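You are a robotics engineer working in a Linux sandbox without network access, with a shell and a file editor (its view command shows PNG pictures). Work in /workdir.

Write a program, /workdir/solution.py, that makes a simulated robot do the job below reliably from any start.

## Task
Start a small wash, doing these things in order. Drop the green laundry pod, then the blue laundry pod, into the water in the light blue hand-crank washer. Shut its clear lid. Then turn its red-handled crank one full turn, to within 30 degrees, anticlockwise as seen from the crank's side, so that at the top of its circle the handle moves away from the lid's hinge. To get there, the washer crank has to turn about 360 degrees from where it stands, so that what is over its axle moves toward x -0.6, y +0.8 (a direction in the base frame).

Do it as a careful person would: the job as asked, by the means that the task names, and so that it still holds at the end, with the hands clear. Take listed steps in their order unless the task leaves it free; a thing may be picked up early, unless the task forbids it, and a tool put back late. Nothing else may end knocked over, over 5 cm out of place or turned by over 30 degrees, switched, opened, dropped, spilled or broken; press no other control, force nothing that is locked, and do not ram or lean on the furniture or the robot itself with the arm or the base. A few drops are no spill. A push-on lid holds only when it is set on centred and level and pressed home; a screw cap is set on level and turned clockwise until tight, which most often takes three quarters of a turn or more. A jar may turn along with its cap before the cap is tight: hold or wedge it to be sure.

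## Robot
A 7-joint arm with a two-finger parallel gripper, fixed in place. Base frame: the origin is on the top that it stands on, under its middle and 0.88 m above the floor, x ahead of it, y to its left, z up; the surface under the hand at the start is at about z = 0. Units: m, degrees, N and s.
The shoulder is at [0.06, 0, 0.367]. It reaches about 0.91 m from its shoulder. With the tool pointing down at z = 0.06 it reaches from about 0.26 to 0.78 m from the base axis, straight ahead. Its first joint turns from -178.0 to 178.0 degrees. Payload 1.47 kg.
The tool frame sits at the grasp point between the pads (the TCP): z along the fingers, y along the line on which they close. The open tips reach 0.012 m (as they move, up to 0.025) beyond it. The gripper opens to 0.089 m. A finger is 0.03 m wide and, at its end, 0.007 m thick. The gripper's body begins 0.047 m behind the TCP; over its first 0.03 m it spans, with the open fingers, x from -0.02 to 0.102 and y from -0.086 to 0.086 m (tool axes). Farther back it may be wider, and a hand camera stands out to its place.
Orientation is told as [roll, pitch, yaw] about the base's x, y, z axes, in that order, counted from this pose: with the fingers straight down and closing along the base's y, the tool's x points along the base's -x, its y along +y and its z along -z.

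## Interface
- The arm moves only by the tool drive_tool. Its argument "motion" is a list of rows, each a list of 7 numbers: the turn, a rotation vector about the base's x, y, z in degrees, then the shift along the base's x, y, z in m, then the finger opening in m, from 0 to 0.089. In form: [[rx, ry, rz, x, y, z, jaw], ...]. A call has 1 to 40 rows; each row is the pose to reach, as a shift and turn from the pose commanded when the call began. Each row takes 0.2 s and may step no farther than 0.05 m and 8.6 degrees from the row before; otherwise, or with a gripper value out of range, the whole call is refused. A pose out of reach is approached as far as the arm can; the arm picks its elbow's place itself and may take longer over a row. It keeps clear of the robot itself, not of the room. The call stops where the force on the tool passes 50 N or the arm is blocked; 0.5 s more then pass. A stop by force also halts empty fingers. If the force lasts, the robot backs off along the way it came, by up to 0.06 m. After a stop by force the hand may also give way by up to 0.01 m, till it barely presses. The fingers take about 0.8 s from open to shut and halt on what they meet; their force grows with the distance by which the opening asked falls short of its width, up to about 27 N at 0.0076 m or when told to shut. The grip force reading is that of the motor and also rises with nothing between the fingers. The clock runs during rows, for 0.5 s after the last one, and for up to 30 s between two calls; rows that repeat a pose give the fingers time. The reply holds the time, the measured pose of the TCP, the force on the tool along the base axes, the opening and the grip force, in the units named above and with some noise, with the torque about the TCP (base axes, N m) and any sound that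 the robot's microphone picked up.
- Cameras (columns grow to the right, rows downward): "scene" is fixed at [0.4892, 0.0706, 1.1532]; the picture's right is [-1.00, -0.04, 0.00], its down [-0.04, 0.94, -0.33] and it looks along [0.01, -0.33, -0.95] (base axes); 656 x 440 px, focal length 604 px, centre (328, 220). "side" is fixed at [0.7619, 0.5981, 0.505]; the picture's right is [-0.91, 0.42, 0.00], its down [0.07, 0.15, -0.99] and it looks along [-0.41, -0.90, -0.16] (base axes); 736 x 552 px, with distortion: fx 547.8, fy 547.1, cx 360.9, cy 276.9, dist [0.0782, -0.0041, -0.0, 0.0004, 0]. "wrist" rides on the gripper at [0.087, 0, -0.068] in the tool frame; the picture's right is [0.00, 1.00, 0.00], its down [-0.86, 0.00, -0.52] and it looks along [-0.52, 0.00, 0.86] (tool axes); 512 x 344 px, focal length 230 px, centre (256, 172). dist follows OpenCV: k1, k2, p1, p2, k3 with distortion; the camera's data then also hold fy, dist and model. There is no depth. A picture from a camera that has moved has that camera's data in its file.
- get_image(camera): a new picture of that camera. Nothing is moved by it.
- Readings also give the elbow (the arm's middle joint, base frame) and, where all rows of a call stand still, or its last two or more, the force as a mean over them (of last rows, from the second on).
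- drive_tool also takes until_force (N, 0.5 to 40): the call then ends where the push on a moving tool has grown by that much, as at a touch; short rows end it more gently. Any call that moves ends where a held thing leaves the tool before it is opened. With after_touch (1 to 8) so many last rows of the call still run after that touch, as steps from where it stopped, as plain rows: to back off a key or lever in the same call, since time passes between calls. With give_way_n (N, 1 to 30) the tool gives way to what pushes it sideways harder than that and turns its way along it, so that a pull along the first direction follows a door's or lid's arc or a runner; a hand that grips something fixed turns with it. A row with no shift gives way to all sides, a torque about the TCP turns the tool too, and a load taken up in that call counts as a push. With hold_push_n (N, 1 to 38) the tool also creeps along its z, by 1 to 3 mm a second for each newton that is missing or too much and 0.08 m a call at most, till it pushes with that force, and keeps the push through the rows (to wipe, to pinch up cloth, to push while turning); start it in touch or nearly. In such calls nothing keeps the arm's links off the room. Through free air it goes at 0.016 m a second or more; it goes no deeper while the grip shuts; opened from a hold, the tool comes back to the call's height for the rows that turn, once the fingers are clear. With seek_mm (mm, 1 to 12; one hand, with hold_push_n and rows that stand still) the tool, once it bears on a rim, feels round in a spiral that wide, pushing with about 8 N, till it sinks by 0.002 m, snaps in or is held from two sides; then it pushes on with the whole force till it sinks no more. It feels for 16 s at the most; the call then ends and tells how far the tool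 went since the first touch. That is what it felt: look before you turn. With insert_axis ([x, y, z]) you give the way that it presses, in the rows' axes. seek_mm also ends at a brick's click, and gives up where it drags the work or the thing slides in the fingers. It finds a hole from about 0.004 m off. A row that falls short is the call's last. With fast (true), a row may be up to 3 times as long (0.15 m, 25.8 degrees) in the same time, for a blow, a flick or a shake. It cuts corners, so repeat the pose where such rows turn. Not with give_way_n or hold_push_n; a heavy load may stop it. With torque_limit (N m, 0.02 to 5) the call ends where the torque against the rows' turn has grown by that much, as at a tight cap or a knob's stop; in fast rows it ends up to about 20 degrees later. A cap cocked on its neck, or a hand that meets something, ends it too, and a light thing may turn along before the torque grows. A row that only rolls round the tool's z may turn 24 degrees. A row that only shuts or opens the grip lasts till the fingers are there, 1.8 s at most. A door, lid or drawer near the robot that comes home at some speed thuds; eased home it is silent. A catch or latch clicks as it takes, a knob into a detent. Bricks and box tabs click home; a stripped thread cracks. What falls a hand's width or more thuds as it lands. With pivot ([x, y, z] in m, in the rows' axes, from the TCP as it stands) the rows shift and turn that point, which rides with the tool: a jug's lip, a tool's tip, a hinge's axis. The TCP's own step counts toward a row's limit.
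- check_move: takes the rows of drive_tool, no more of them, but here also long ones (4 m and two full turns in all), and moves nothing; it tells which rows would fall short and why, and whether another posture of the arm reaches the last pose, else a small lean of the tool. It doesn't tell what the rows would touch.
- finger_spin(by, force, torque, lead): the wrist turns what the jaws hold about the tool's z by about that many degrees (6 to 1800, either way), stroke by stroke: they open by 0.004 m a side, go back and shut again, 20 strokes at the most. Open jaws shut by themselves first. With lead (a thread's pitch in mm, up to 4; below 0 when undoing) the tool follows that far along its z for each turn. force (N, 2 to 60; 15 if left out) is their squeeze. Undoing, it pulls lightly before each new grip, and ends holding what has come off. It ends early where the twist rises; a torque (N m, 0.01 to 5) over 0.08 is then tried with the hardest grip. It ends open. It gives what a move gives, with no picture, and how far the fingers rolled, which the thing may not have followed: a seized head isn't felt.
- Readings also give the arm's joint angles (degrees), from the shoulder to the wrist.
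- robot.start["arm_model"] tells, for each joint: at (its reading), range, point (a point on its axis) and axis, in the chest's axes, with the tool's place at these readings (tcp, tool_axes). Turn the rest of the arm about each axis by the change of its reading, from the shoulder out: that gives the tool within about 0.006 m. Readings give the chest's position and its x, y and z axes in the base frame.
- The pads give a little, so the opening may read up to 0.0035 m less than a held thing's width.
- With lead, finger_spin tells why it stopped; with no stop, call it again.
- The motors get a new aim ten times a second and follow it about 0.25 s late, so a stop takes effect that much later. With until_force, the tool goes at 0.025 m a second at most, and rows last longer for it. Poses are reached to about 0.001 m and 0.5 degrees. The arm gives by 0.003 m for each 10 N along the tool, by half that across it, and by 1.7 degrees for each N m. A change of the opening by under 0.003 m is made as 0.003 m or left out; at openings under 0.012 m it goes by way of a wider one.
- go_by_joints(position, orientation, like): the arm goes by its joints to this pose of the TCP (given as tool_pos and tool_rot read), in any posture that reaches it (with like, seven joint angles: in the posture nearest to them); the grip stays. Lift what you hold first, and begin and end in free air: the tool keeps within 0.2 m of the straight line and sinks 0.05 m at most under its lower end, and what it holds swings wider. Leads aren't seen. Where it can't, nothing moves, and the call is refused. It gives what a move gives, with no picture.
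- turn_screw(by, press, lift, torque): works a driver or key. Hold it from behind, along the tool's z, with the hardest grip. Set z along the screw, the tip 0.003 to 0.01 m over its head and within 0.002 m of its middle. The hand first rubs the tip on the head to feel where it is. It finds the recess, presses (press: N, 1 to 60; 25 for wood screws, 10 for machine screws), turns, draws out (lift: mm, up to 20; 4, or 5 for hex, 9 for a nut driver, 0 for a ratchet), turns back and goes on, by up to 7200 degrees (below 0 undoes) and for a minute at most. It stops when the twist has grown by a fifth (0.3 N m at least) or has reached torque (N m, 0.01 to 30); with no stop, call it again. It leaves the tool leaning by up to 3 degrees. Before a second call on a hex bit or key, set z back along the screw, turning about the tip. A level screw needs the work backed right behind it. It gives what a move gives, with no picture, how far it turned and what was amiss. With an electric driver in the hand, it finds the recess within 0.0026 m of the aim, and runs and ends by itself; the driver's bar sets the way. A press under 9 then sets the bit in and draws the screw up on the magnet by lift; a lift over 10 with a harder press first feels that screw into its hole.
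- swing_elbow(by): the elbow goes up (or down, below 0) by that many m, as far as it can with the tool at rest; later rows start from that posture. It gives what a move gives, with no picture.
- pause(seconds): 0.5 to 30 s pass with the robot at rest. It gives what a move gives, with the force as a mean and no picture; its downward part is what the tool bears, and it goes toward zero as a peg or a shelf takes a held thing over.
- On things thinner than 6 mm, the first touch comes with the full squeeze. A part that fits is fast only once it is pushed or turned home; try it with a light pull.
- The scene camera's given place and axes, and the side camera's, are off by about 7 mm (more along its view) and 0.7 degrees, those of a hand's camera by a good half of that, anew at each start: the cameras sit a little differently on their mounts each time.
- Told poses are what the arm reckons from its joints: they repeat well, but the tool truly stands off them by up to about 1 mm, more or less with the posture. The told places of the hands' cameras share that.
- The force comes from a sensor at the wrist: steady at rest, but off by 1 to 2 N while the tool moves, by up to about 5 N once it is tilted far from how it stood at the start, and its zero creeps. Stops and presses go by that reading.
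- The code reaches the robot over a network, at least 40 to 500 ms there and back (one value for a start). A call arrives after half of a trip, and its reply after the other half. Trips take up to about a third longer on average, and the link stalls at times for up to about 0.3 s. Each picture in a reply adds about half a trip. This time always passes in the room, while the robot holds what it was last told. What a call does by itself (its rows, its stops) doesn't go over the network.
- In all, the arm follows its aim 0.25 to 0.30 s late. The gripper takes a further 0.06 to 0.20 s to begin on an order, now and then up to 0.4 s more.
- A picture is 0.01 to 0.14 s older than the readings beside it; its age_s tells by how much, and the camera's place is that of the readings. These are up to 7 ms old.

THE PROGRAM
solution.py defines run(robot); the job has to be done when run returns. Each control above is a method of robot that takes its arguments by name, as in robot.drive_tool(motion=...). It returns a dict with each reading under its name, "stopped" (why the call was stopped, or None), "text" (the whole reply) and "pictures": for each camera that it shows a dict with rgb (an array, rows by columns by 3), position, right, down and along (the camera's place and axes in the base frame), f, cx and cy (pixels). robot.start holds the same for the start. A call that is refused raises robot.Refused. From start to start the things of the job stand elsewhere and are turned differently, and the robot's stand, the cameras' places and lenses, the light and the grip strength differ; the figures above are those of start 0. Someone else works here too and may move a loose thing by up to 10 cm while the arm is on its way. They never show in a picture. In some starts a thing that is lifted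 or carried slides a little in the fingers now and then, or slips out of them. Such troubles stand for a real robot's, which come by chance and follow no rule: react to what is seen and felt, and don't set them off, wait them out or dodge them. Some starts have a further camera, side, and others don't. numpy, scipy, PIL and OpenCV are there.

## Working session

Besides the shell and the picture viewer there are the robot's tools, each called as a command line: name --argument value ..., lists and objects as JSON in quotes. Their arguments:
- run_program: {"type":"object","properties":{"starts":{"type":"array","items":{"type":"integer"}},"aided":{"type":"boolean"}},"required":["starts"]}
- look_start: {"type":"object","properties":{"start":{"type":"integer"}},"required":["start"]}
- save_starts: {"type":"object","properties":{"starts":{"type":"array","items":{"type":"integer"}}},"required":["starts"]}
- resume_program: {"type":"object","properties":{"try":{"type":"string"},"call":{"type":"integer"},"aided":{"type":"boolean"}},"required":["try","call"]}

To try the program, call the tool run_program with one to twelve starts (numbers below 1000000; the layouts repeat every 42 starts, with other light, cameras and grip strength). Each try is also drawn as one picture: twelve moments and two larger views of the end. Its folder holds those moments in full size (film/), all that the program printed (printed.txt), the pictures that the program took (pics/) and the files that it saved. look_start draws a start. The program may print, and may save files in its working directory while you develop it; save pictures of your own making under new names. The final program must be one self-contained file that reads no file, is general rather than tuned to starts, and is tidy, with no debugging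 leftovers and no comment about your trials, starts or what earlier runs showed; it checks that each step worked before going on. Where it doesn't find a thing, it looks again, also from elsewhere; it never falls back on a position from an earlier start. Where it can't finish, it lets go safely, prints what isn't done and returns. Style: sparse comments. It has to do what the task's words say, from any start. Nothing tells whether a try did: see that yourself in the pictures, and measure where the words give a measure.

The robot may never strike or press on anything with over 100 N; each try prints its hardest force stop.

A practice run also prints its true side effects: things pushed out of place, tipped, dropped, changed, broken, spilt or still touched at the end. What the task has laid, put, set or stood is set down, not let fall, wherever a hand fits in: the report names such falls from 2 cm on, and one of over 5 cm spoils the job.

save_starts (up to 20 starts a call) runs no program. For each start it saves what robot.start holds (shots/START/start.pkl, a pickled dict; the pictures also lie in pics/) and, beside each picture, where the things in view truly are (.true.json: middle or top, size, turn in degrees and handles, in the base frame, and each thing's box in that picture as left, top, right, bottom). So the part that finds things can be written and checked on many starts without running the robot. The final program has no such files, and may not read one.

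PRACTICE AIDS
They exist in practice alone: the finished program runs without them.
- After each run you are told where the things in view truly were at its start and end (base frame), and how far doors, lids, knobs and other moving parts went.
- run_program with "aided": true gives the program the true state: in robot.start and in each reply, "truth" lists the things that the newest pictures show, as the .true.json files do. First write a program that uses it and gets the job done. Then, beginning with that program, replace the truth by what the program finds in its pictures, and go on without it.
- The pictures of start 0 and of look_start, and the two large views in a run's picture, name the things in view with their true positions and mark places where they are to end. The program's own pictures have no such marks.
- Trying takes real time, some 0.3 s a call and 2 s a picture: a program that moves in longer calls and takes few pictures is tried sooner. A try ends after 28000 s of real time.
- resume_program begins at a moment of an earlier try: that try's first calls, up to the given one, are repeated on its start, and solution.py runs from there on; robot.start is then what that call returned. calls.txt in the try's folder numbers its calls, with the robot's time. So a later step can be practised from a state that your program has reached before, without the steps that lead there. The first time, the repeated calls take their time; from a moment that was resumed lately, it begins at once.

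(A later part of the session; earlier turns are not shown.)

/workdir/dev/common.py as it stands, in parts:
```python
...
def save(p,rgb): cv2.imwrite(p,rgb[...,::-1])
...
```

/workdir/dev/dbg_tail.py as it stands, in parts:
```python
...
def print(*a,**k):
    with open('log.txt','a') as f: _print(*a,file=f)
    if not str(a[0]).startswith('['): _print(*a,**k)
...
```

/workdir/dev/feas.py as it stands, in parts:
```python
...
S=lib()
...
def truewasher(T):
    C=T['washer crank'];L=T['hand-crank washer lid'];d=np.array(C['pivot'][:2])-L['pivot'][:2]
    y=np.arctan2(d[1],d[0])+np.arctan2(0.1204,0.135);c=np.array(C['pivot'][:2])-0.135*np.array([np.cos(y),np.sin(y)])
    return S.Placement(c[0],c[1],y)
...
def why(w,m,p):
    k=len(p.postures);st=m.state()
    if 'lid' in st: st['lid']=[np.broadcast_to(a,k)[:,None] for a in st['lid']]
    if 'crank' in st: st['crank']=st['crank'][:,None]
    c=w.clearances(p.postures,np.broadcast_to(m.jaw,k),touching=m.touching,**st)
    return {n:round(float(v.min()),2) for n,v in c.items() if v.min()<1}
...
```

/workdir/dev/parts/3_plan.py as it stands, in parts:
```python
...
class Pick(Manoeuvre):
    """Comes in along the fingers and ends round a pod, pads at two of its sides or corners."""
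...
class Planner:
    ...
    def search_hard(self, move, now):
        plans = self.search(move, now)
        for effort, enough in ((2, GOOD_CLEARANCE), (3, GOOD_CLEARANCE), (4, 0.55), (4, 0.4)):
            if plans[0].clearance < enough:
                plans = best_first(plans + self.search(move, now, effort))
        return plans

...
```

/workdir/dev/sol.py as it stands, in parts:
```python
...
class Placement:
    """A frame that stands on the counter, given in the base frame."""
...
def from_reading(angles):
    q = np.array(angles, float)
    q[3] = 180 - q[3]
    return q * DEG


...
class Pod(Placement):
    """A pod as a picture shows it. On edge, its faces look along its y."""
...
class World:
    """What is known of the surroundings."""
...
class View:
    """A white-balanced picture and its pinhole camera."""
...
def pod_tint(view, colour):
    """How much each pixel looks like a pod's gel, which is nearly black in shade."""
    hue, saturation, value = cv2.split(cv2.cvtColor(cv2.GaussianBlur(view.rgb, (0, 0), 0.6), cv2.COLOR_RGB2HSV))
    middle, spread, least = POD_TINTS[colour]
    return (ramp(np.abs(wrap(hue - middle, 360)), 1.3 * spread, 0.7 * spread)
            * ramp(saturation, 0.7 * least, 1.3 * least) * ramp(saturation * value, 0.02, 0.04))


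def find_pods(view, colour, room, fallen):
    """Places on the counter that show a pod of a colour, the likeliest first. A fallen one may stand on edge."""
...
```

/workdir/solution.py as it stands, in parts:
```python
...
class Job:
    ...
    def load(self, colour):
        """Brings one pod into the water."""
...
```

run_program --starts '[1169,1211,1354,1139,1146,1150,1155,1212,1171,1153,1134,1135]'

```text
start 1169: the program ran to its end; ended at 752 s after 287 calls; force stops 0; side effects: none; picture: runs/076_start1169/film.png
truly, at the start (base frame, m): laundry pod middle [0.427, -0.163, 0.009], turned -86.0 degrees; hand-crank washer middle [0.652, -0.042, 0.109], turned 3.0 degrees; laundry pod middle [0.218, -0.214, 0.009], turned 38.0 degrees; hand-crank washer lid middle [0.645, 0.039, 0.333], turned to 74.7 degrees (shut 0.0, open 100.0); washer crank middle [0.813, -0.042, 0.201], turned to -0.0 degrees (shut 0.0, open 360.0)
truly, at the end (base frame, m): laundry pod middle [0.69, -0.056, 0.103], turned -59.0 degrees; hand-crank washer middle [0.652, -0.042, 0.109], turned 3.0 degrees; laundry pod middle [0.646, -0.115, 0.103], turned -115.0 degrees; hand-crank washer lid middle [0.65, -0.052, 0.218], turned to -0.0 degrees (shut 0.0, open 100.0); washer crank middle [0.813, -0.039, 0.201], turned to 356.4 degrees (shut 0.0, open 360.0); dryer sheet box middle [0.622, -0.305, 0.635], turned -179.0 degrees; spin dryer lid middle [1.01, -0.239, 0.281], turned to -0.0 degrees (shut 0.0, open 100.0); spin dryer power switch middle [0.96, -0.069, 0.076], turned to -0.0 degrees (shut 0.0, open 12.0); spin dryer drum middle [1.01, -0.239, 0.137], turned to -0.0 degrees (shut 0.0, open 360.0)
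truly, parts that move: hand-crank washer lid turns from 0 (shut) to 100 (open) degrees: 74.7 at the start, -0 to 74.7 on the way, -0 at the end; washer crank turns from 0 (shut) to 360 (open) degrees: -0 at the start, -0 to 356.4 on the way, 356.4 at the end; spin dryer lid turns from 0 (shut) to 100 (open) degrees: -0 at the start, -0 to -0 on the way, -0 at the end; spin dryer power switch turns from 0 (shut) to 12 (open) degrees: -0 at the start, -0 to -0 on the way, -0 at the end; spin dryer drum turns from 0 (shut) to 360 (open) degrees: -0 at the start, -0 to -0 on the way, -0 at the end; top centre laundry drawer slides from 0 (shut) to 420 (open) mm: 0 at the start, 0 to 0 on the way, 0 at the end; detergent dispenser pump slides from 0 (shut) to 14 (open) mm: -0 at the start, -0 to -0 on the way, -0 at the end; middle centre laundry drawer slides from 0 (shut) to 420 (open) mm: 0 at the start, 0 to 0 on the way, 0 at the end
Done: drop in the green pod
Done: drop in the blue pod
Done: shut the lid
Done: turn the crank

start 1211: the program ran to its end; ended at 727 s after 279 calls; force stops 0; side effects: none; picture: runs/076_start1211/film.png
truly, at the start (base frame, m): laundry pod middle [0.427, -0.163, 0.009], turned -86.0 degrees; hand-crank washer middle [0.652, -0.042, 0.109], turned 3.0 degrees; laundry pod middle [0.218, -0.214, 0.009], turned 38.0 degrees; hand-crank washer lid middle [0.645, 0.039, 0.333], turned to 74.7 degrees (shut 0.0, open 100.0); washer crank middle [0.813, -0.042, 0.201], turned to -0.0 degrees (shut 0.0, open 360.0); dryer sheet box middle [0.622, -0.305, 0.635], turned -179.0 degrees
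truly, at the end (base frame, m): laundry pod middle [0.71, -0.091, 0.103], turned -83.0 degrees; hand-crank washer middle [0.652, -0.042, 0.109], turned 3.0 degrees; laundry pod middle [0.608, -0.106, 0.103], turned -94.0 degrees; hand-crank washer lid middle [0.65, -0.052, 0.218], turned to -0.0 degrees (shut 0.0, open 100.0); washer crank middle [0.813, -0.04, 0.201], turned to 357.2 degrees (shut 0.0, open 360.0); salt block middle [0.764, -0.313, 0.62], turned -177.0 degrees; spin dryer lid middle [1.01, -0.239, 0.281], turned to -0.0 degrees (shut 0.0, open 100.0); spin dryer power switch middle [0.96, -0.069, 0.076], turned to -0.0 degrees (shut 0.0, open 12.0); dryer sheet box middle [0.622, -0.305, 0.635], turned -179.0 degrees
truly, parts that move: hand-crank washer lid turns from 0 (shut) to 100 (open) degrees: 74.7 at the start, -0 to 74.7 on the way, -0 at the end; washer crank turns from 0 (shut) to 360 (open) degrees: -0 at the start, -0.1 to 357.2 on the way, 357.2 at the end; spin dryer lid turns from 0 (shut) to 100 (open) degrees: -0 at the start, -0 to -0 on the way, -0 at the end; spin dryer power switch turns from 0 (shut) to 12 (open) degrees: -0 at the start, -0 to -0 on the way, -0 at the end; spin dryer drum turns from 0 (shut) to 360 (open) degrees: -0 at the start, -0 to -0 on the way, -0 at the end; detergent dispenser pump slides from 0 (shut) to 14 (open) mm: -0 at the start, -0 to -0 on the way, -0 at the end
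Done: drop in the green pod
Done: drop in the blue pod
Done: shut the lid
Done: turn the crank

start 1354: the program ran to its end; ended at 488 s after 229 calls; force stops 0; side effects: none; picture: runs/076_start1354/film.png
truly, at the start (base frame, m): laundry pod middle [0.362, -0.062, 0.009], turned 49.0 degrees; hand-crank washer middle [0.647, 0.014, 0.109], turned -94.0 degrees; laundry pod middle [0.239, -0.071, 0.009], turned -40.0 degrees; hand-crank washer lid middle [0.728, 0.011, 0.333], turned to 74.7 degrees (shut 0.0, open 100.0); washer crank middle [0.627, -0.146, 0.201], turned to -0.0 degrees (shut 0.0, open 360.0); floor cleaner bottle middle [0.09, -0.309, 0.709], turned 172.0 degrees; floor cleaner bottle middle [0.091, -0.382, 0.709], turned 175.0 degrees; drain cleaner bottle middle [-0.004, -0.309, 0.699], turned 179.0 degrees
truly, at the end (base frame, m): laundry pod middle [0.666, 0.063, 0.103], turned 159.0 degrees; hand-crank washer middle [0.646, -0.009, 0.109], turned -93.0 degrees; laundry pod middle [0.667, -0.064, 0.102], turned 19.0 degrees; hand-crank washer lid middle [0.636, -0.006, 0.218], turned to -0.0 degrees (shut 0.0, open 100.0); washer crank middle [0.633, -0.17, 0.201], turned to 354.8 degrees (shut 0.0, open 360.0); dryer sheet box middle [0.722, -0.305, 0.635], turned -179.0 degrees; colour sheet box middle [0.722, -0.37, 0.635], turned -178.0 degrees; salt block middle [0.864, -0.313, 0.62], turned -177.0 degrees
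truly, parts that move: hand-crank washer lid turns from 0 (shut) to 100 (open) degrees: 74.7 at the start, -0 to 74.7 on the way, -0 at the end; washer crank turns from 0 (shut) to 360 (open) degrees: -0 at the start, -0 to 354.8 on the way, 354.8 at the end; detergent dispenser pump slides from 0 (shut) to 14 (open) mm: -0 at the start, -0 to -0 on the way, -0 at the end; top centre laundry drawer slides from 0 (shut) to 420 (open) mm: 0 at the start, 0 to 0 on the way, 0 at the end; middle centre laundry drawer slides from 0 (shut) to 420 (open) mm: 0 at the start, 0 to 0 on the way, 0 at the end; spin dryer lid turns from 0 (shut) to 100 (open) degrees: -0 at the start, -0 to -0 on the way, -0 at the end; spin dryer power switch turns from 0 (shut) to 12 (open) degrees: -0 at the start, -0 to -0 on the way, -0 at the end; spin dryer drum turns from 0 (shut) to 360 (open) degrees: -0 at the start, -0 to -0 on the way, -0 at the end
Done: drop in the green pod
Done: drop in the blue pod
Done: shut the lid
Done: turn the crank

start 1139: the program ran to its end; ended at 564 s after 242 calls; force stops 0; side effects: none; picture: runs/076_start1139/film.png
truly, at the start (base frame, m): laundry pod middle [0.215, 0.044, 0.009], turned -152.0 degrees; hand-crank washer middle [0.661, 0.006, 0.109], turned -84.0 degrees; laundry pod middle [0.275, -0.212, 0.009], turned 101.0 degrees; hand-crank washer lid middle [0.74, 0.017, 0.333], turned to 74.7 degrees (shut 0.0, open 100.0); washer crank middle [0.668, -0.155, 0.201], turned to -0.0 degrees (shut 0.0, open 360.0); floor cleaner bottle middle [0.09, -0.309, 0.709], turned 172.0 degrees; drain cleaner bottle middle [-0.004, -0.309, 0.699], turned 179.0 degrees; drain cleaner bottle cap middle [-0.004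, -0.309, 0.802], turned 179.0 degrees; bulb box middle [0.431, -0.32, 0.995], turned -173.0 degrees; drain cleaner bottle middle [-0.004, -0.38, 0.699], turned -178.0 degrees
truly, at the end (base frame, m): laundry pod middle [0.66, 0.055, 0.103], turned -21.0 degrees; hand-crank washer middle [0.664, -0.019, 0.109], turned -83.0 degrees; laundry pod middle [0.723, 0.013, 0.103], turned 113.0 degrees; hand-crank washer lid middle [0.654, -0.018, 0.218], turned to -0.0 degrees (shut 0.0, open 100.0); washer crank middle [0.677, -0.179, 0.201], turned to 356.4 degrees (shut 0.0, open 360.0); dryer sheet box middle [0.722, -0.305, 0.635], turned -179.0 degrees; colour sheet box middle [0.722, -0.37, 0.635], turned -178.0 degrees; salt block middle [0.864, -0.313, 0.62], turned -177.0 degrees
truly, parts that move: hand-crank washer lid turns from 0 (shut) to 100 (open) degrees: 74.7 at the start, -0 to 74.7 on the way, -0 at the end; washer crank turns from 0 (shut) to 360 (open) degrees: -0 at the start, -0 to 356.4 on the way, 356.4 at the end; detergent dispenser pump slides from 0 (shut) to 14 (open) mm: -0 at the start, -0 to -0 on the way, -0 at the end; top centre laundry drawer slides from 0 (shut) to 420 (open) mm: 0 at the start, 0 to 0 on the way, 0 at the end; right laundry drawer slides from 0 (shut) to 420 (open) mm: 0 at the start, 0 to 0 on the way, 0 at the end; spin dryer power switch turns from 0 (shut) to 12 (open) degrees: -0 at the start, -0 to -0 on the way, -0 at the end; spin dryer lid turns from 0 (shut) to 100 (open) degrees: -0 at the start, -0 to -0 on the way, -0 at the end; spin dryer drum turns from 0 (shut) to 360 (open) degrees: -0 at the start, -0 to -0 on the way, -0 at the end
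Done: drop in the green pod
Done: drop in the blue pod
Done: shut the lid
Done: turn the crank

start 1146: the program ran to its end; ended at 585 s after 234 calls; force stops 0; side effects: none; picture: runs/076_start1146/film.png
truly, at the start (base frame, m): laundry pod middle [0.247, 0.026, 0.009], turned -173.0 degrees; hand-crank washer middle [0.606, -0.193, 0.109], turned -6.0 degrees; laundry pod middle [0.267, -0.095, 0.009], turned 30.0 degrees; hand-crank washer lid middle [0.612, -0.113, 0.333], turned to 74.7 degrees (shut 0.0, open 100.0); washer crank middle [0.765, -0.218, 0.201], turned to -0.0 degrees (shut 0.0, open 360.0)
truly, at the end (base frame, m): laundry pod middle [0.652, -0.175, 0.102], turned 144.0 degrees; hand-crank washer middle [0.606, -0.193, 0.109], turned -6.0 degrees; laundry pod middle [0.661, -0.245, 0.103], turned 129.0 degrees; hand-crank washer lid middle [0.603, -0.203, 0.218], turned to -0.0 degrees (shut 0.0, open 100.0); washer crank middle [0.766, -0.215, 0.201], turned to 356.6 degrees (shut 0.0, open 360.0); dryer sheet box middle [0.672, -0.305, 0.635], turned -179.0 degrees; salt block middle [0.814, -0.313, 0.62], turned -177.0 degrees; colour sheet box middle [0.672, -0.37, 0.635], turned -178.0 degrees; colour sheet box middle [0.672, -0.436, 0.635], turned 178.0 degrees; dryer sheet box middle [0.809, -0.389, 0.635], turned -176.0 degrees; washing soda box middle [0.952, -0.298, 0.655], turned 177.0 degrees; spin dryer lid middle [1.06, -0.239, 0.281], turned to -0.0 degrees (shut 0.0, open 100.0)
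truly, parts that move: hand-crank washer lid turns from 0 (shut) to 100 (open) degrees: 74.7 at the start, -0 to 74.7 on the way, -0 at the end; washer crank turns from 0 (shut) to 360 (open) degrees: -0 at the start, -0.1 to 356.6 on the way, 356.6 at the end; spin dryer lid turns from 0 (shut) to 100 (open) degrees: -0 at the start, -0 to -0 on the way, -0 at the end; top centre laundry drawer slides from 0 (shut) to 420 (open) mm: 0 at the start, 0 to 0 on the way, 0 at the end; detergent dispenser pump slides from 0 (shut) to 14 (open) mm: -0 at the start, -0 to -0 on the way, -0 at the end; spin dryer power switch turns from 0 (shut) to 12 (open) degrees: -0 at the start, -0 to -0 on the way, -0 at the end; spin dryer drum turns from 0 (shut) to 360 (open) degrees: -0 at the start, -0 to -0 on the way, -0 at the end
Done: drop in the green pod
Done: drop in the blue pod
Done: shut the lid
Done: turn the crank

start 1150: the program ran to its end; ended at 551 s after 219 calls; force stops 0; side effects: none; picture: runs/076_start1150/film.png
truly, at the start (base frame, m): laundry pod middle [0.369, 0.08, 0.009], turned -110.0 degrees; hand-crank washer middle [0.637, -0.128, 0.109], turned 8.0 degrees; laundry pod middle [0.284, 0.015, 0.009], turned 68.0 degrees; hand-crank washer lid middle [0.624, -0.049, 0.333], turned to 74.7 degrees (shut 0.0, open 100.0); washer crank middle [0.798, -0.116, 0.201], turned to -0.0 degrees (shut 0.0, open 360.0)
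truly, at the end (base frame, m): laundry pod middle [0.615, -0.211, 0.103], turned -20.0 degrees; hand-crank washer middle [0.637, -0.128, 0.109], turned 8.0 degrees; laundry pod middle [0.656, -0.185, 0.103], turned 37.0 degrees; hand-crank washer lid middle [0.636, -0.139, 0.218], turned to -0.0 degrees (shut 0.0, open 100.0); washer crank middle [0.797, -0.112, 0.201], turned to 355.8 degrees (shut 0.0, open 360.0); dryer sheet box middle [0.722, -0.305, 0.635], turned -179.0 degrees; salt block middle [0.864, -0.313, 0.62], turned -177.0 degrees; colour sheet box middle [0.722, -0.37, 0.635], turned -178.0 degrees; dryer sheet box middle [0.859, -0.389, 0.635], turned -176.0 degrees
truly, parts that move: hand-crank washer lid turns from 0 (shut) to 100 (open) degrees: 74.7 at the start, -0 to 74.7 on the way, -0 at the end; washer crank turns from 0 (shut) to 360 (open) degrees: -0 at the start, -0 to 355.8 on the way, 355.8 at the end; top centre laundry drawer slides from 0 (shut) to 420 (open) mm: 0 at the start, 0 to 0 on the way, 0 at the end; detergent dispenser pump slides from 0 (shut) to 14 (open) mm: -0 at the start, -0 to -0 on the way, -0 at the end; right laundry drawer slides from 0 (shut) to 420 (open) mm: 0 at the start, 0 to 0 on the way, 0 at the end; spin dryer power switch turns from 0 (shut) to 12 (open) degrees: -0 at the start, -0 to -0 on the way, -0 at the end; spin dryer lid turns from 0 (shut) to 100 (open) degrees: -0 at the start, -0 to -0 on the way, -0 at the end; spin dryer drum turns from 0 (shut) to 360 (open) degrees: -0 at the start, -0 to -0 on the way, -0 at the end
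Done: drop in the green pod
Done: drop in the blue pod
Done: shut the lid
Done: turn the crank

start 1155: the program ran to its end; ended at 105 s after 60 calls; force stops 0; side effects: none; picture: runs/076_start1155/film.png
truly, at the start (base frame, m): laundry pod middle [-0.023, -0.164, 0.009], turned 41.0 degrees; hand-crank washer middle [0.202, 0.408, 0.109], turned -55.0 degrees; laundry pod middle [0.195, 0.066, 0.009], turned 139.0 degrees; hand-crank washer lid middle [0.267, 0.456, 0.333], turned to 74.7 degrees (shut 0.0, open 100.0); washer crank middle [0.286, 0.271, 0.201], turned to -0.0 degrees (shut 0.0, open 360.0); dryer sheet box middle [0.305, 0.522, 0.635], turned -89.0 degrees; colour sheet box middle [0.37, 0.522, 0.635], turned -88.0 degrees; bulb box middle [0.32, 0.231, 0.995], turned -83.0 degrees; bulb box middle [0.321, 0.317, 0.995], turned -81.0 degrees; floor cleaner bottle middle [0.309, -0.11, 0.709], turned -98.0 degrees; salt block middle [0.313, 0.664, 0.62], turned -87.0 degrees; toilet roll middle [0.343, 0.426, 0.989], turned -89.0 degrees; bulb box middle [0.404, 0.316, 0.995], turned -80.0 degrees; dryer sheet box middle [0.389, 0.659, 0.635], turned -86.0 degrees; floor cleaner bottle middle [0.382, -0.109, 0.709], turned -95.0 degrees
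truly, at the end (base frame, m): laundry pod middle [0.173, 0.09, 0.018], turned -132.0 degrees; hand-crank washer middle [0.202, 0.408, 0.109], turned -55.0 degrees; laundry pod middle [0.197, 0.064, 0.009], turned 138.0 degrees; hand-crank washer lid middle [0.267, 0.456, 0.333], turned to 74.7 degrees (shut 0.0, open 100.0); washer crank middle [0.286, 0.271, 0.201], turned to -0.0 degrees (shut 0.0, open 360.0); detergent dispenser pump middle [0.342, 0.01, 0.22], slid to -0.0 (shut 0.0, open 0.014); detergent dispenser middle [0.359, 0.01, 0.097], turned -90.0 degrees; laundry jug middle [0.299, -0.21, 0.073], turned 110.0 degrees; delicates wash bottle cap middle [0.399, -0.41, 0.212], turned -90.0 degrees; delicates wash bottle middle [0.399, -0.41, 0.109], turned -90.0 degrees; right laundry drawer middle [0.106, -0.244, -0.15], slid to 0.0 (shut 0.0, open 0.42); scouring sponge middle [0.0, -0.4, 0.014]
truly, parts that move: hand-crank washer lid turns from 0 (shut) to 100 (open) degrees: 74.7 at the start, 74.7 to 74.7 on the way, 74.7 at the end; washer crank turns from 0 (shut) to 360 (open) degrees: -0 at the start, -0 to -0 on the way, -0 at the end; detergent dispenser pump slides from 0 (shut) to 14 (open) mm: -0 at the start, -0 to -0 on the way, -0 at the end; right laundry drawer slides from 0 (shut) to 420 (open) mm: 0 at the start, 0 to 0 on the way, 0 at the end; top centre laundry drawer slides from 0 (shut) to 420 (open) mm: 0 at the start, 0 to 0 on the way, 0 at the end
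The green pod slipped from the fingers.
Stopped: no safe way was found for the arm. Not done: drop in the green pod, drop in the blue pod, shut the lid, turn the crank

start 1212: the program ran to its end; ended at 725 s after 298 calls; force stops 0; side effects: none; picture: runs/076_start1212/film.png
truly, at the start (base frame, m): laundry pod middle [-0.025, -0.145, 0.009], turned 20.0 degrees; hand-crank washer middle [0.557, -0.051, 0.109], turned -94.0 degrees; laundry pod middle [0.266, -0.096, 0.009], turned -167.0 degrees; hand-crank washer lid middle [0.638, -0.054, 0.333], turned to 74.7 degrees (shut 0.0, open 100.0); washer crank middle [0.538, -0.211, 0.201], turned to -0.0 degrees (shut 0.0, open 360.0); floor cleaner bottle middle [0.09, -0.309, 0.709], turned 172.0 degrees
truly, at the end (base frame, m): laundry pod middle [0.512, 0.019, 0.102], turned -156.0 degrees; hand-crank washer middle [0.556, -0.051, 0.109], turned -94.0 degrees; laundry pod middle [0.477, -0.055, 0.102], turned 25.0 degrees; hand-crank washer lid middle [0.546, -0.048, 0.218], turned to -0.0 degrees (shut 0.0, open 100.0); washer crank middle [0.536, -0.21, 0.201], turned to 358.9 degrees (shut 0.0, open 360.0); dryer sheet box middle [0.722, -0.305, 0.635], turned -179.0 degrees; colour sheet box middle [0.722, -0.37, 0.635], turned -178.0 degrees; detergent dispenser pump middle [0.21, -0.342, 0.22], slid to -0.0 (shut 0.0, open 0.014)
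truly, parts that move: hand-crank washer lid turns from 0 (shut) to 100 (open) degrees: 74.7 at the start, -0 to 74.7 on the way, -0 at the end; washer crank turns from 0 (shut) to 360 (open) degrees: -0 at the start, -0 to 358.9 on the way, 358.9 at the end; detergent dispenser pump slides from 0 (shut) to 14 (open) mm: -0 at the start, -0 to -0 on the way, -0 at the end; top centre laundry drawer slides from 0 (shut) to 420 (open) mm: 0 at the start, 0 to 0 on the way, 0 at the end; spin dryer power switch turns from 0 (shut) to 12 (open) degrees: -0 at the start, -0 to -0 on the way, -0 at the end; spin dryer lid turns from 0 (shut) to 100 (open) degrees: -0 at the start, -0 to -0 on the way, -0 at the end; spin dryer drum turns from 0 (shut) to 360 (open) degrees: -0 at the start, -0 to -0 on the way, -0 at the end
Done: drop in the green pod
Done: drop in the blue pod
Done: shut the lid
Done: turn the crank

start 1171: the program ran to its end; ended at 400 s after 185 calls; force stops 0; side effects: none; picture: runs/076_start1171/film.png
truly, at the start (base frame, m): laundry pod middle [0.039, -0.154, 0.009], turned 176.0 degrees; hand-crank washer middle [0.663, 0.007, 0.109], turned -157.0 degrees; laundry pod middle [0.22, -0.002, 0.009], turned 24.0 degrees; hand-crank washer lid middle [0.698, -0.065, 0.333], turned to 74.7 degrees (shut 0.0, open 100.0); washer crank middle [0.512, -0.047, 0.201], turned to -0.0 degrees (shut 0.0, open 360.0); floor cleaner bottle middle [0.04, -0.309, 0.709], turned 172.0 degrees; floor cleaner bottle middle [0.041, -0.382, 0.709], turned 175.0 degrees; floor cleaner bottle cap middle [0.04, -0.309, 0.822], turned 172.0 degrees; drain cleaner bottle middle [-0.054, -0.309, 0.699], turned 179.0 degrees; drain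 cleaner bottle cap middle [-0.054, -0.309, 0.802], turned 179.0 degrees; drain cleaner bottle cap middle [-0.054, -0.38, 0.802], turned -178.0 degrees; toilet cleaner bottle middle [-0.146, -0.312, 0.692], turned 171.0 degrees; dryer sheet box middle [0.672, -0.305, 0.635], turned -179.0 degrees; toilet cleaner bottle cap middle [-0.146, -0.312, 0.787], turned 171.0 degrees
truly, at the end (base frame, m): laundry pod middle [0.664, 0.084, 0.102], turned 60.0 degrees; hand-crank washer middle [0.663, 0.007, 0.109], turned -157.0 degrees; laundry pod middle [0.613, 0.07, 0.103], turned 143.0 degrees; hand-crank washer lid middle [0.662, 0.018, 0.218], turned to -0.0 degrees (shut 0.0, open 100.0); washer crank middle [0.513, -0.049, 0.201], turned to 358.2 degrees (shut 0.0, open 360.0); dryer sheet box middle [0.672, -0.305, 0.635], turned -179.0 degrees; salt block middle [0.814, -0.313, 0.62], turned -177.0 degrees; colour sheet box middle [0.672, -0.37, 0.635], turned -178.0 degrees
truly, parts that move: hand-crank washer lid turns from 0 (shut) to 100 (open) degrees: 74.7 at the start, -0 to 74.7 on the way, -0 at the end; washer crank turns from 0 (shut) to 360 (open) degrees: -0 at the start, -0 to 358.2 on the way, 358.2 at the end; detergent dispenser pump slides from 0 (shut) to 14 (open) mm: -0 at the start, -0 to -0 on the way, -0 at the end; top centre laundry drawer slides from 0 (shut) to 420 (open) mm: 0 at the start, 0 to 0 on the way, 0 at the end; right laundry drawer slides from 0 (shut) to 420 (open) mm: 0 at the start, 0 to 0 on the way, 0 at the end; spin dryer power switch turns from 0 (shut) to 12 (open) degrees: -0 at the start, -0 to -0 on the way, -0 at the end
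The green pod slipped from the fingers.
Done: drop in the green pod
Done: drop in the blue pod
Done: shut the lid
Done: turn the crank

start 1153: the program ran to its end; ended at 457 s after 205 calls; force stops 0; side effects: none; picture: runs/076_start1153/film.png
truly, at the start (base frame, m): laundry pod middle [0.184, 0.01, 0.009], turned -151.0 degrees; hand-crank washer middle [0.55, -0.076, 0.109], turned 48.0 degrees; laundry pod middle [0.057, -0.149, 0.009], turned 73.0 degrees; hand-crank washer lid middle [0.488, -0.024, 0.333], turned to 74.7 degrees (shut 0.0, open 100.0); washer crank middle [0.663, 0.038, 0.201], turned to -0.0 degrees (shut 0.0, open 360.0); floor cleaner bottle middle [0.09, -0.309, 0.709], turned 172.0 degrees; floor cleaner bottle middle [0.091, -0.382, 0.709], turned 175.0 degrees; dryer sheet box middle [0.722, -0.305, 0.635], turned -179.0 degrees; floor cleaner bottle cap middle [0.09, -0.309, 0.822], turned 172.0 degrees; drain cleaner bottle middle [-0.004, -0.309, 0.699], turned 179.0 degrees; floor cleaner bottle cap middle [0.091, -0.382, 0.822], turned 175.0 degrees
truly, at the end (base frame, m): laundry pod middle [0.504, -0.106, 0.103], turned 118.0 degrees; hand-crank washer middle [0.55, -0.076, 0.109], turned 48.0 degrees; laundry pod middle [0.58, -0.112, 0.103], turned -160.0 degrees; hand-crank washer lid middle [0.556, -0.085, 0.218], turned to -0.0 degrees (shut 0.0, open 100.0); washer crank middle [0.663, 0.039, 0.201], turned to 358.3 degrees (shut 0.0, open 360.0); dryer sheet box middle [0.722, -0.305, 0.635], turned -179.0 degrees
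truly, parts that move: hand-crank washer lid turns from 0 (shut) to 100 (open) degrees: 74.7 at the start, -0 to 74.7 on the way, -0 at the end; washer crank turns from 0 (shut) to 360 (open) degrees: -0 at the start, -0 to 358.3 on the way, 358.3 at the end; detergent dispenser pump slides from 0 (shut) to 14 (open) mm: -0 at the start, -0 to -0 on the way, -0 at the end; right laundry drawer slides from 0 (shut) to 420 (open) mm: 0 at the start, 0 to 0 on the way, 0 at the end; top centre laundry drawer slides from 0 (shut) to 420 (open) mm: 0 at the start, 0 to 0 on the way, 0 at the end; spin dryer lid turns from 0 (shut) to 100 (open) degrees: -0 at the start, -0 to -0 on the way, -0 at the end; spin dryer power switch turns from 0 (shut) to 12 (open) degrees: -0 at the start, -0 to -0 on the way, -0 at the end; spin dryer drum turns from 0 (shut) to 360 (open) degrees: -0 at the start, -0 to -0 on the way, -0 at the end
Done: drop in the green pod
Done: drop in the blue pod
Done: shut the lid
Done: turn the crank

start 1134: the program ran to its end; ended at 475 s after 189 calls; force stops 0; side effects: none; picture: runs/076_start1134/film.png
truly, at the start (base frame, m): laundry pod middle [0.336, -0.144, 0.009], turned 90.0 degrees; hand-crank washer middle [0.557, -0.168, 0.109], turned -144.0 degrees; laundry pod middle [0.231, -0.2, 0.009], turned 54.0 degrees; hand-crank washer lid middle [0.606, -0.231, 0.333], turned to 74.7 degrees (shut 0.0, open 100.0); washer crank middle [0.422, -0.256, 0.201], turned to -0.0 degrees (shut 0.0, open 360.0); floor cleaner bottle middle [0.09, -0.309, 0.709], turned 172.0 degrees; floor cleaner bottle middle [0.091, -0.382, 0.709], turned 175.0 degrees; drain cleaner bottle middle [-0.004, -0.309, 0.699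], turned 179.0 degrees; floor cleaner bottle cap middle [0.091, -0.382, 0.822], turned 175.0 degrees; bulb box middle [0.431, -0.32, 0.995], turned -173.0 degrees
truly, at the end (base frame, m): laundry pod middle [0.494, -0.184, 0.103], turned 47.0 degrees; hand-crank washer middle [0.556, -0.168, 0.109], turned -144.0 degrees; laundry pod middle [0.57, -0.154, 0.103], turned 149.0 degrees; hand-crank washer lid middle [0.552, -0.158, 0.218], turned to -0.0 degrees (shut 0.0, open 100.0); washer crank middle [0.421, -0.255, 0.201], turned to 360.0 degrees (shut 0.0, open 360.0); dryer sheet box middle [0.722, -0.305, 0.635], turned -179.0 degrees; colour sheet box middle [0.722, -0.37, 0.635], turned -178.0 degrees; detergent dispenser pump middle [0.21, -0.342, 0.22], slid to -0.0 (shut 0.0, open 0.014); colour sheet box middle [0.722, -0.436, 0.635], turned 178.0 degrees; salt block middle [0.864, -0.313, 0.62], turned -177.0 degrees
truly, parts that move: hand-crank washer lid turns from 0 (shut) to 100 (open) degrees: 74.7 at the start, -0 to 74.7 on the way, -0 at the end; washer crank turns from 0 (shut) to 360 (open) degrees: -0 at the start, -0.2 to 360 on the way, 360 at the end; detergent dispenser pump slides from 0 (shut) to 14 (open) mm: -0 at the start, -0 to -0 on the way, -0 at the end; top centre laundry drawer slides from 0 (shut) to 420 (open) mm: 0 at the start, 0 to 0 on the way, 0 at the end; right laundry drawer slides from 0 (shut) to 420 (open) mm: 0 at the start, 0 to 0 on the way, 0 at the end
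Done: drop in the green pod
Done: drop in the blue pod
Done: shut the lid
Done: turn the crank

start 1135: the program ran to its end; ended at 266 s after 132 calls; force stops 0; side effects: none; picture: runs/076_start1135/film.png
truly, at the start (base frame, m): laundry pod middle [0.217, -0.027, 0.009], turned 61.0 degrees; hand-crank washer middle [0.665, -0.023, 0.109], turned 150.0 degrees; laundry pod middle [0.367, -0.144, 0.009], turned 82.0 degrees; hand-crank washer lid middle [0.627, -0.094, 0.333], turned to 74.7 degrees (shut 0.0, open 100.0); washer crank middle [0.531, 0.066, 0.201], turned to -0.0 degrees (shut 0.0, open 360.0); floor cleaner bottle middle [0.09, -0.309, 0.709], turned 172.0 degrees; drain cleaner bottle middle [-0.004, -0.309, 0.699], turned 179.0 degrees
truly, at the end (base frame, m): laundry pod middle [0.664, 0.039, 0.103], turned -173.0 degrees; hand-crank washer middle [0.665, -0.023, 0.109], turned 150.0 degrees; laundry pod middle [0.703, -0.025, 0.103], turned 147.0 degrees; hand-crank washer lid middle [0.672, -0.015, 0.218], turned to -0.0 degrees (shut 0.0, open 100.0); washer crank middle [0.529, 0.063, 0.201], turned to 356.3 degrees (shut 0.0, open 360.0)
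truly, parts that move: hand-crank washer lid turns from 0 (shut) to 100 (open) degrees: 74.7 at the start, -0 to 74.7 on the way, -0 at the end; washer crank turns from 0 (shut) to 360 (open) degrees: -0 at the start, -0 to 356.3 on the way, 356.3 at the end; top centre laundry drawer slides from 0 (shut) to 420 (open) mm: 0 at the start, 0 to 0 on the way, 0 at the end; right laundry drawer slides from 0 (shut) to 420 (open) mm: 0 at the start, 0 to 0 on the way, 0 at the end; spin dryer power switch turns from 0 (shut) to 12 (open) degrees: -0 at the start, -0 to -0 on the way, -0 at the end; detergent dispenser pump slides from 0 (shut) to 14 (open) mm: -0 at the start, -0 to -0 on the way, -0 at the end; middle centre laundry drawer slides from 0 (shut) to 420 (open) mm: 0 at the start, 0 to 0 on the way, 0 at the end
Done: drop in the green pod
Done: drop in the blue pod
Done: shut the lid
Done: turn the crank
```

```bash
cd /workdir; cmp solution.py dev/final_v7.py && echo same; tail -25 runs/076_start1155/calls.txt | tr '\n' ';'; python3 - <<'E'
from PIL import Image, ImageDraw
import glob, json
fs=sorted(glob.glob('runs/076_start1155/pics/*_wrist.png'))[-4:]
W,H=512,344
im=Image.new('RGB',(W*2,H*2))
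for i,f in enumerate(fs):
    p=Image.open(f); d=ImageDraw.Draw(p); j=json.load(open(f.replace('.png','.json')))
    d.text((4,4),f[-13:]+' '+str([round(v,2) for v in j['position']]),fill=(255,0,0))
    im.paste(p,((i%2)*W,(i//2)*H))
im.save('dev/v1155.png')
E
```

```text
same
36 64.1 s get_image;37 66.4 s go_by_joints;38 67.5 s go_by_joints;39 68.3 s drive_tool;40 68.4 s get_image;41 71.6 s drive_tool;42 71.7 s get_image;43 73.9 s drive_tool;44 75.9 s drive_tool;45 78.3 s drive_tool;46 83.2 s go_by_joints;47 84.5 s go_by_joints;48 85.9 s go_by_joints;49 87.2 s go_by_joints;50 88.5 s go_by_joints;51 90.3 s go_by_joints;52 91.9 s pause;53 92.0 s get_image;54 93.5 s drive_tool;55 98.0 s go_by_joints;56 99.9 s go_by_joints;57 101.4 s go_by_joints;58 103.6 s go_by_joints;59 105.1 s go_by_joints;60 105.2 s get_image;
```

View /workdir/dev/v1155.png

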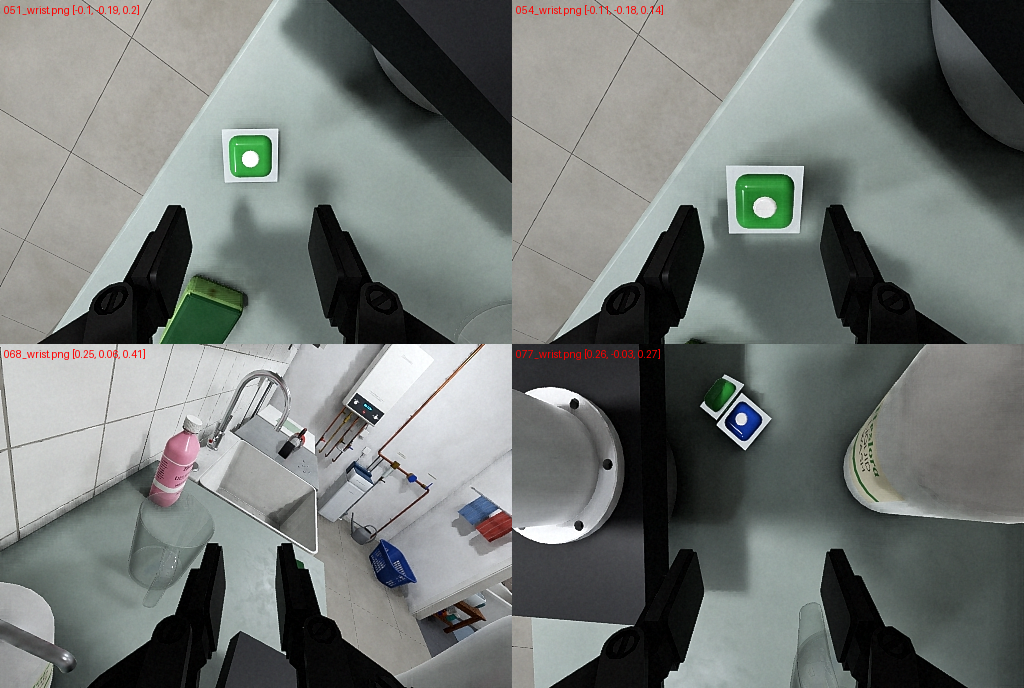

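```bash
cd /workdir/dev; cat > t_1155.py <<'E'
from feas import *
from PIL import Image
from multiprocessing import Pool
d,T=load(21);room=S.Placement(0.5,-0.57,np.pi/2);washer=truewasher(T);q=S.from_reading(d['joint angles'])
f='/workdir/runs/076_start1155/pics/077_wrist.png'
c=json.load(open(f[:-4]+'.json'));c['rgb']=np.array(Image.open(f).convert('RGB'))
view=S.View(c,True,np.zeros(7),0.06);view.open[:]=1
pods=S.find_pods(view,'green',room,True);g=pods[0]
print([(p.origin.round(3),round(p.yaw/S.DEG),p.on_edge,round(float(p.likeness),2)) for p in pods])
t=S.pod_tint(view,'green')
for fit in (S.fit_pod,S.fit_pod_on_edge):
    p=fit(view,t,g.origin+[0,0,.0085]);print(fit.__name__,p.origin.round(3),round(p.yaw/S.DEG),round(float(p.likeness),2))
def job(a):
    name,edge,yaw,touch=a
    w=S.World();w.room=room;w.washer=washer;w.washer_doubt=0.002
    pod=S.Pod(g.origin,yaw,edge);w.pods={'green':pod,'blue':S.Pod([0.197,0.064],138*S.DEG)}
    m=S.Pick('green',pod,False)
    if touch: m.touching+=('blue',)
    P=S.Planner(w);p=P.search_hard(m,q)[0]
    return f'{name} {p.clearance:.2f} {why(w,m,p)} {p.choice.round(2)}'
J=[('as found',g.on_edge,g.yaw,0),('as found, pads may touch blue',g.on_edge,g.yaw,1),('faces',True,-132*S.DEG,0),('edges',True,-42*S.DEG,0),('found+90',True,g.yaw+np.pi/2,0),('flat',False,g.yaw,0)]
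with Pool(2) as P:
    for o in P.imap(job,J): print(o,flush=True)
E
OMP_NUM_THREADS=1 OPENBLAS_NUM_THREADS=1 python3 t_1155.py; cat e14.py
```

```text
[(array([0.168, 0.09 , 0.   ]), 46, True, 0.92)]
fit_pod [0.167 0.094 0.   ] 42 0.63
fit_pod_on_edge [0.169 0.091 0.   ] 44 0.93
as found -0.31 {'stand': -0.31, 'room': -0.31, 'green': -0.07, 'blue': -0.31, 'handle': -0.28} [ 1.52 -0.31  0.13 -0.64  0.16  0.01]
as found, pads may touch blue 0.31 {'stand': 0.33, 'room': 0.31, 'green': 0.31, 'handle': 0.31} [ 1.14 -0.18 -0.17 -0.64 -0.36 -0.01]
faces -0.45 {'stand': -0.45, 'room': -0.45, 'green': 0.02, 'blue': -0.44, 'handle': -0.45} [ 0.07 -0.31  0.16 -0.63 -0.37  0.01]
edges 0.05 {'stand': 0.05, 'room': 0.05, 'green': 0.07, 'blue': 0.83} [ 0.49 -0.08  0.17  1.   -0.24  0.  ]
found+90 0.05 {'stand': 0.05, 'room': 0.05, 'green': 0.07, 'blue': 0.82} [ 1.8  -0.05  0.17  1.    0.01  0.  ]
flat 0.05 {'stand': 0.05, 'room': 0.05, 'blue': 0.81} [ 3.43 -0.05  0.17  1.    0.02  0.  ]

def run(robot):
    robot.start['pictures']={**robot.get_image(camera='scene')['pictures'],**robot.get_image(camera='wrist')['pictures']}
    job=Job(robot);job.survey();arm,world=job.arm,job.world
    rng=np.random.default_rng(int(robot.start['joint angles'][0]*10)%1000)
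    for i in range(14):
        colour=('green','blue')[i%2]
        for k in range(5):
            try:
                if job.pick(colour): break
            except Slip: print('slip')
            except Trouble as t: print(i,colour,'TROUBLE',t);return
        else: print(i,colour,'not picked');return
        print(i,colour,'tries',k+1,'opening',arm.opening)
        try:
            for _ in range(50):
                spot=world.room.to_base([rng.uniform(.55,1.1),rng.uniform(.27,.36),0])
                if .3<np.linalg.norm(spot[:2])<.65 and np.linalg.norm(spot-world.washer.origin)>.2 and all(np.linalg.norm(spot-p.origin)>.08 for p in world.pods.values()): break
            job.reach(Look(world,spot,rng.uniform(.24,.34),arm.jaw))
            arm.follow([arm.pos],[arm.rot@turn(EX,rng.uniform(-.3,.3))])
        except Slip: print('slip')
        arm.grip(POD_RELEASE);world.carrying=False;arm.wait(1)
        world.pods[colour]=Pod(arm.pos,0.0);job.fallen.add(colour);print('   let fall at',arm.pos.round(3))
```

```bash
cd /workdir
cat > solution.py <<'E'
def run(robot):
    s = robot.start
    print(s['t'], s['tool_pos'], s['opening'])
E
```

```text
(no output)
```

resume_program --try "076_start1155" --call 60

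```text
start 1155: the program ran to its end; ended at 105 s after 0 calls; force stops 0; side effects: none; picture: runs/077_start1155/film.png
truly, at the start (base frame, m): laundry pod middle [-0.023, -0.164, 0.009], turned 41.0 degrees; hand-crank washer middle [0.202, 0.408, 0.109], turned -55.0 degrees; laundry pod middle [0.195, 0.066, 0.009], turned 139.0 degrees; hand-crank washer lid middle [0.267, 0.456, 0.333], turned to 74.7 degrees (shut 0.0, open 100.0); washer crank middle [0.286, 0.271, 0.201], turned to -0.0 degrees (shut 0.0, open 360.0); dryer sheet box middle [0.305, 0.522, 0.635], turned -89.0 degrees; colour sheet box middle [0.37, 0.522, 0.635], turned -88.0 degrees; bulb box middle [0.32, 0.231, 0.995], turned -83.0 degrees; bulb box middle [0.321, 0.317, 0.995], turned -81.0 degrees; floor cleaner bottle middle [0.309, -0.11, 0.709], turned -98.0 degrees; salt block middle [0.313, 0.664, 0.62], turned -87.0 degrees; toilet roll middle [0.343, 0.426, 0.989], turned -89.0 degrees; bulb box middle [0.404, 0.316, 0.995], turned -80.0 degrees; dryer sheet box middle [0.389, 0.659, 0.635], turned -86.0 degrees; floor cleaner bottle middle [0.382, -0.109, 0.709], turned -95.0 degrees
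truly, at the end (base frame, m): laundry pod middle [0.173, 0.09, 0.018], turned -132.0 degrees; hand-crank washer middle [0.202, 0.408, 0.109], turned -55.0 degrees; laundry pod middle [0.197, 0.064, 0.009], turned 138.0 degrees; hand-crank washer lid middle [0.267, 0.456, 0.333], turned to 74.7 degrees (shut 0.0, open 100.0); washer crank middle [0.286, 0.271, 0.201], turned to -0.0 degrees (shut 0.0, open 360.0); detergent dispenser pump middle [0.342, 0.01, 0.22], slid to -0.0 (shut 0.0, open 0.014); detergent dispenser middle [0.359, 0.01, 0.097], turned -90.0 degrees; laundry jug middle [0.299, -0.21, 0.073], turned 110.0 degrees; delicates wash bottle cap middle [0.399, -0.41, 0.212], turned -90.0 degrees; delicates wash bottle middle [0.399, -0.41, 0.109], turned -90.0 degrees; right laundry drawer middle [0.106, -0.244, -0.15], slid to 0.0 (shut 0.0, open 0.42); scouring sponge middle [0.0, -0.4, 0.014]
truly, parts that move: hand-crank washer lid turns from 0 (shut) to 100 (open) degrees: 74.7 at the start, 74.7 to 74.7 on the way, 74.7 at the end; washer crank turns from 0 (shut) to 360 (open) degrees: -0 at the start, -0 to -0 on the way, -0 at the end; detergent dispenser pump slides from 0 (shut) to 14 (open) mm: -0 at the start, -0 to -0 on the way, -0 at the end; right laundry drawer slides from 0 (shut) to 420 (open) mm: 0 at the start, 0 to 0 on the way, 0 at the end; top centre laundry drawer slides from 0 (shut) to 420 (open) mm: 0 at the start, 0 to 0 on the way, 0 at the end
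105.2 [0.2456, -0.0753, 0.1714] 0.062
```

```bash
cd /workdir; cp dev/final_v7.py solution.py
```

```text
(no output)
```

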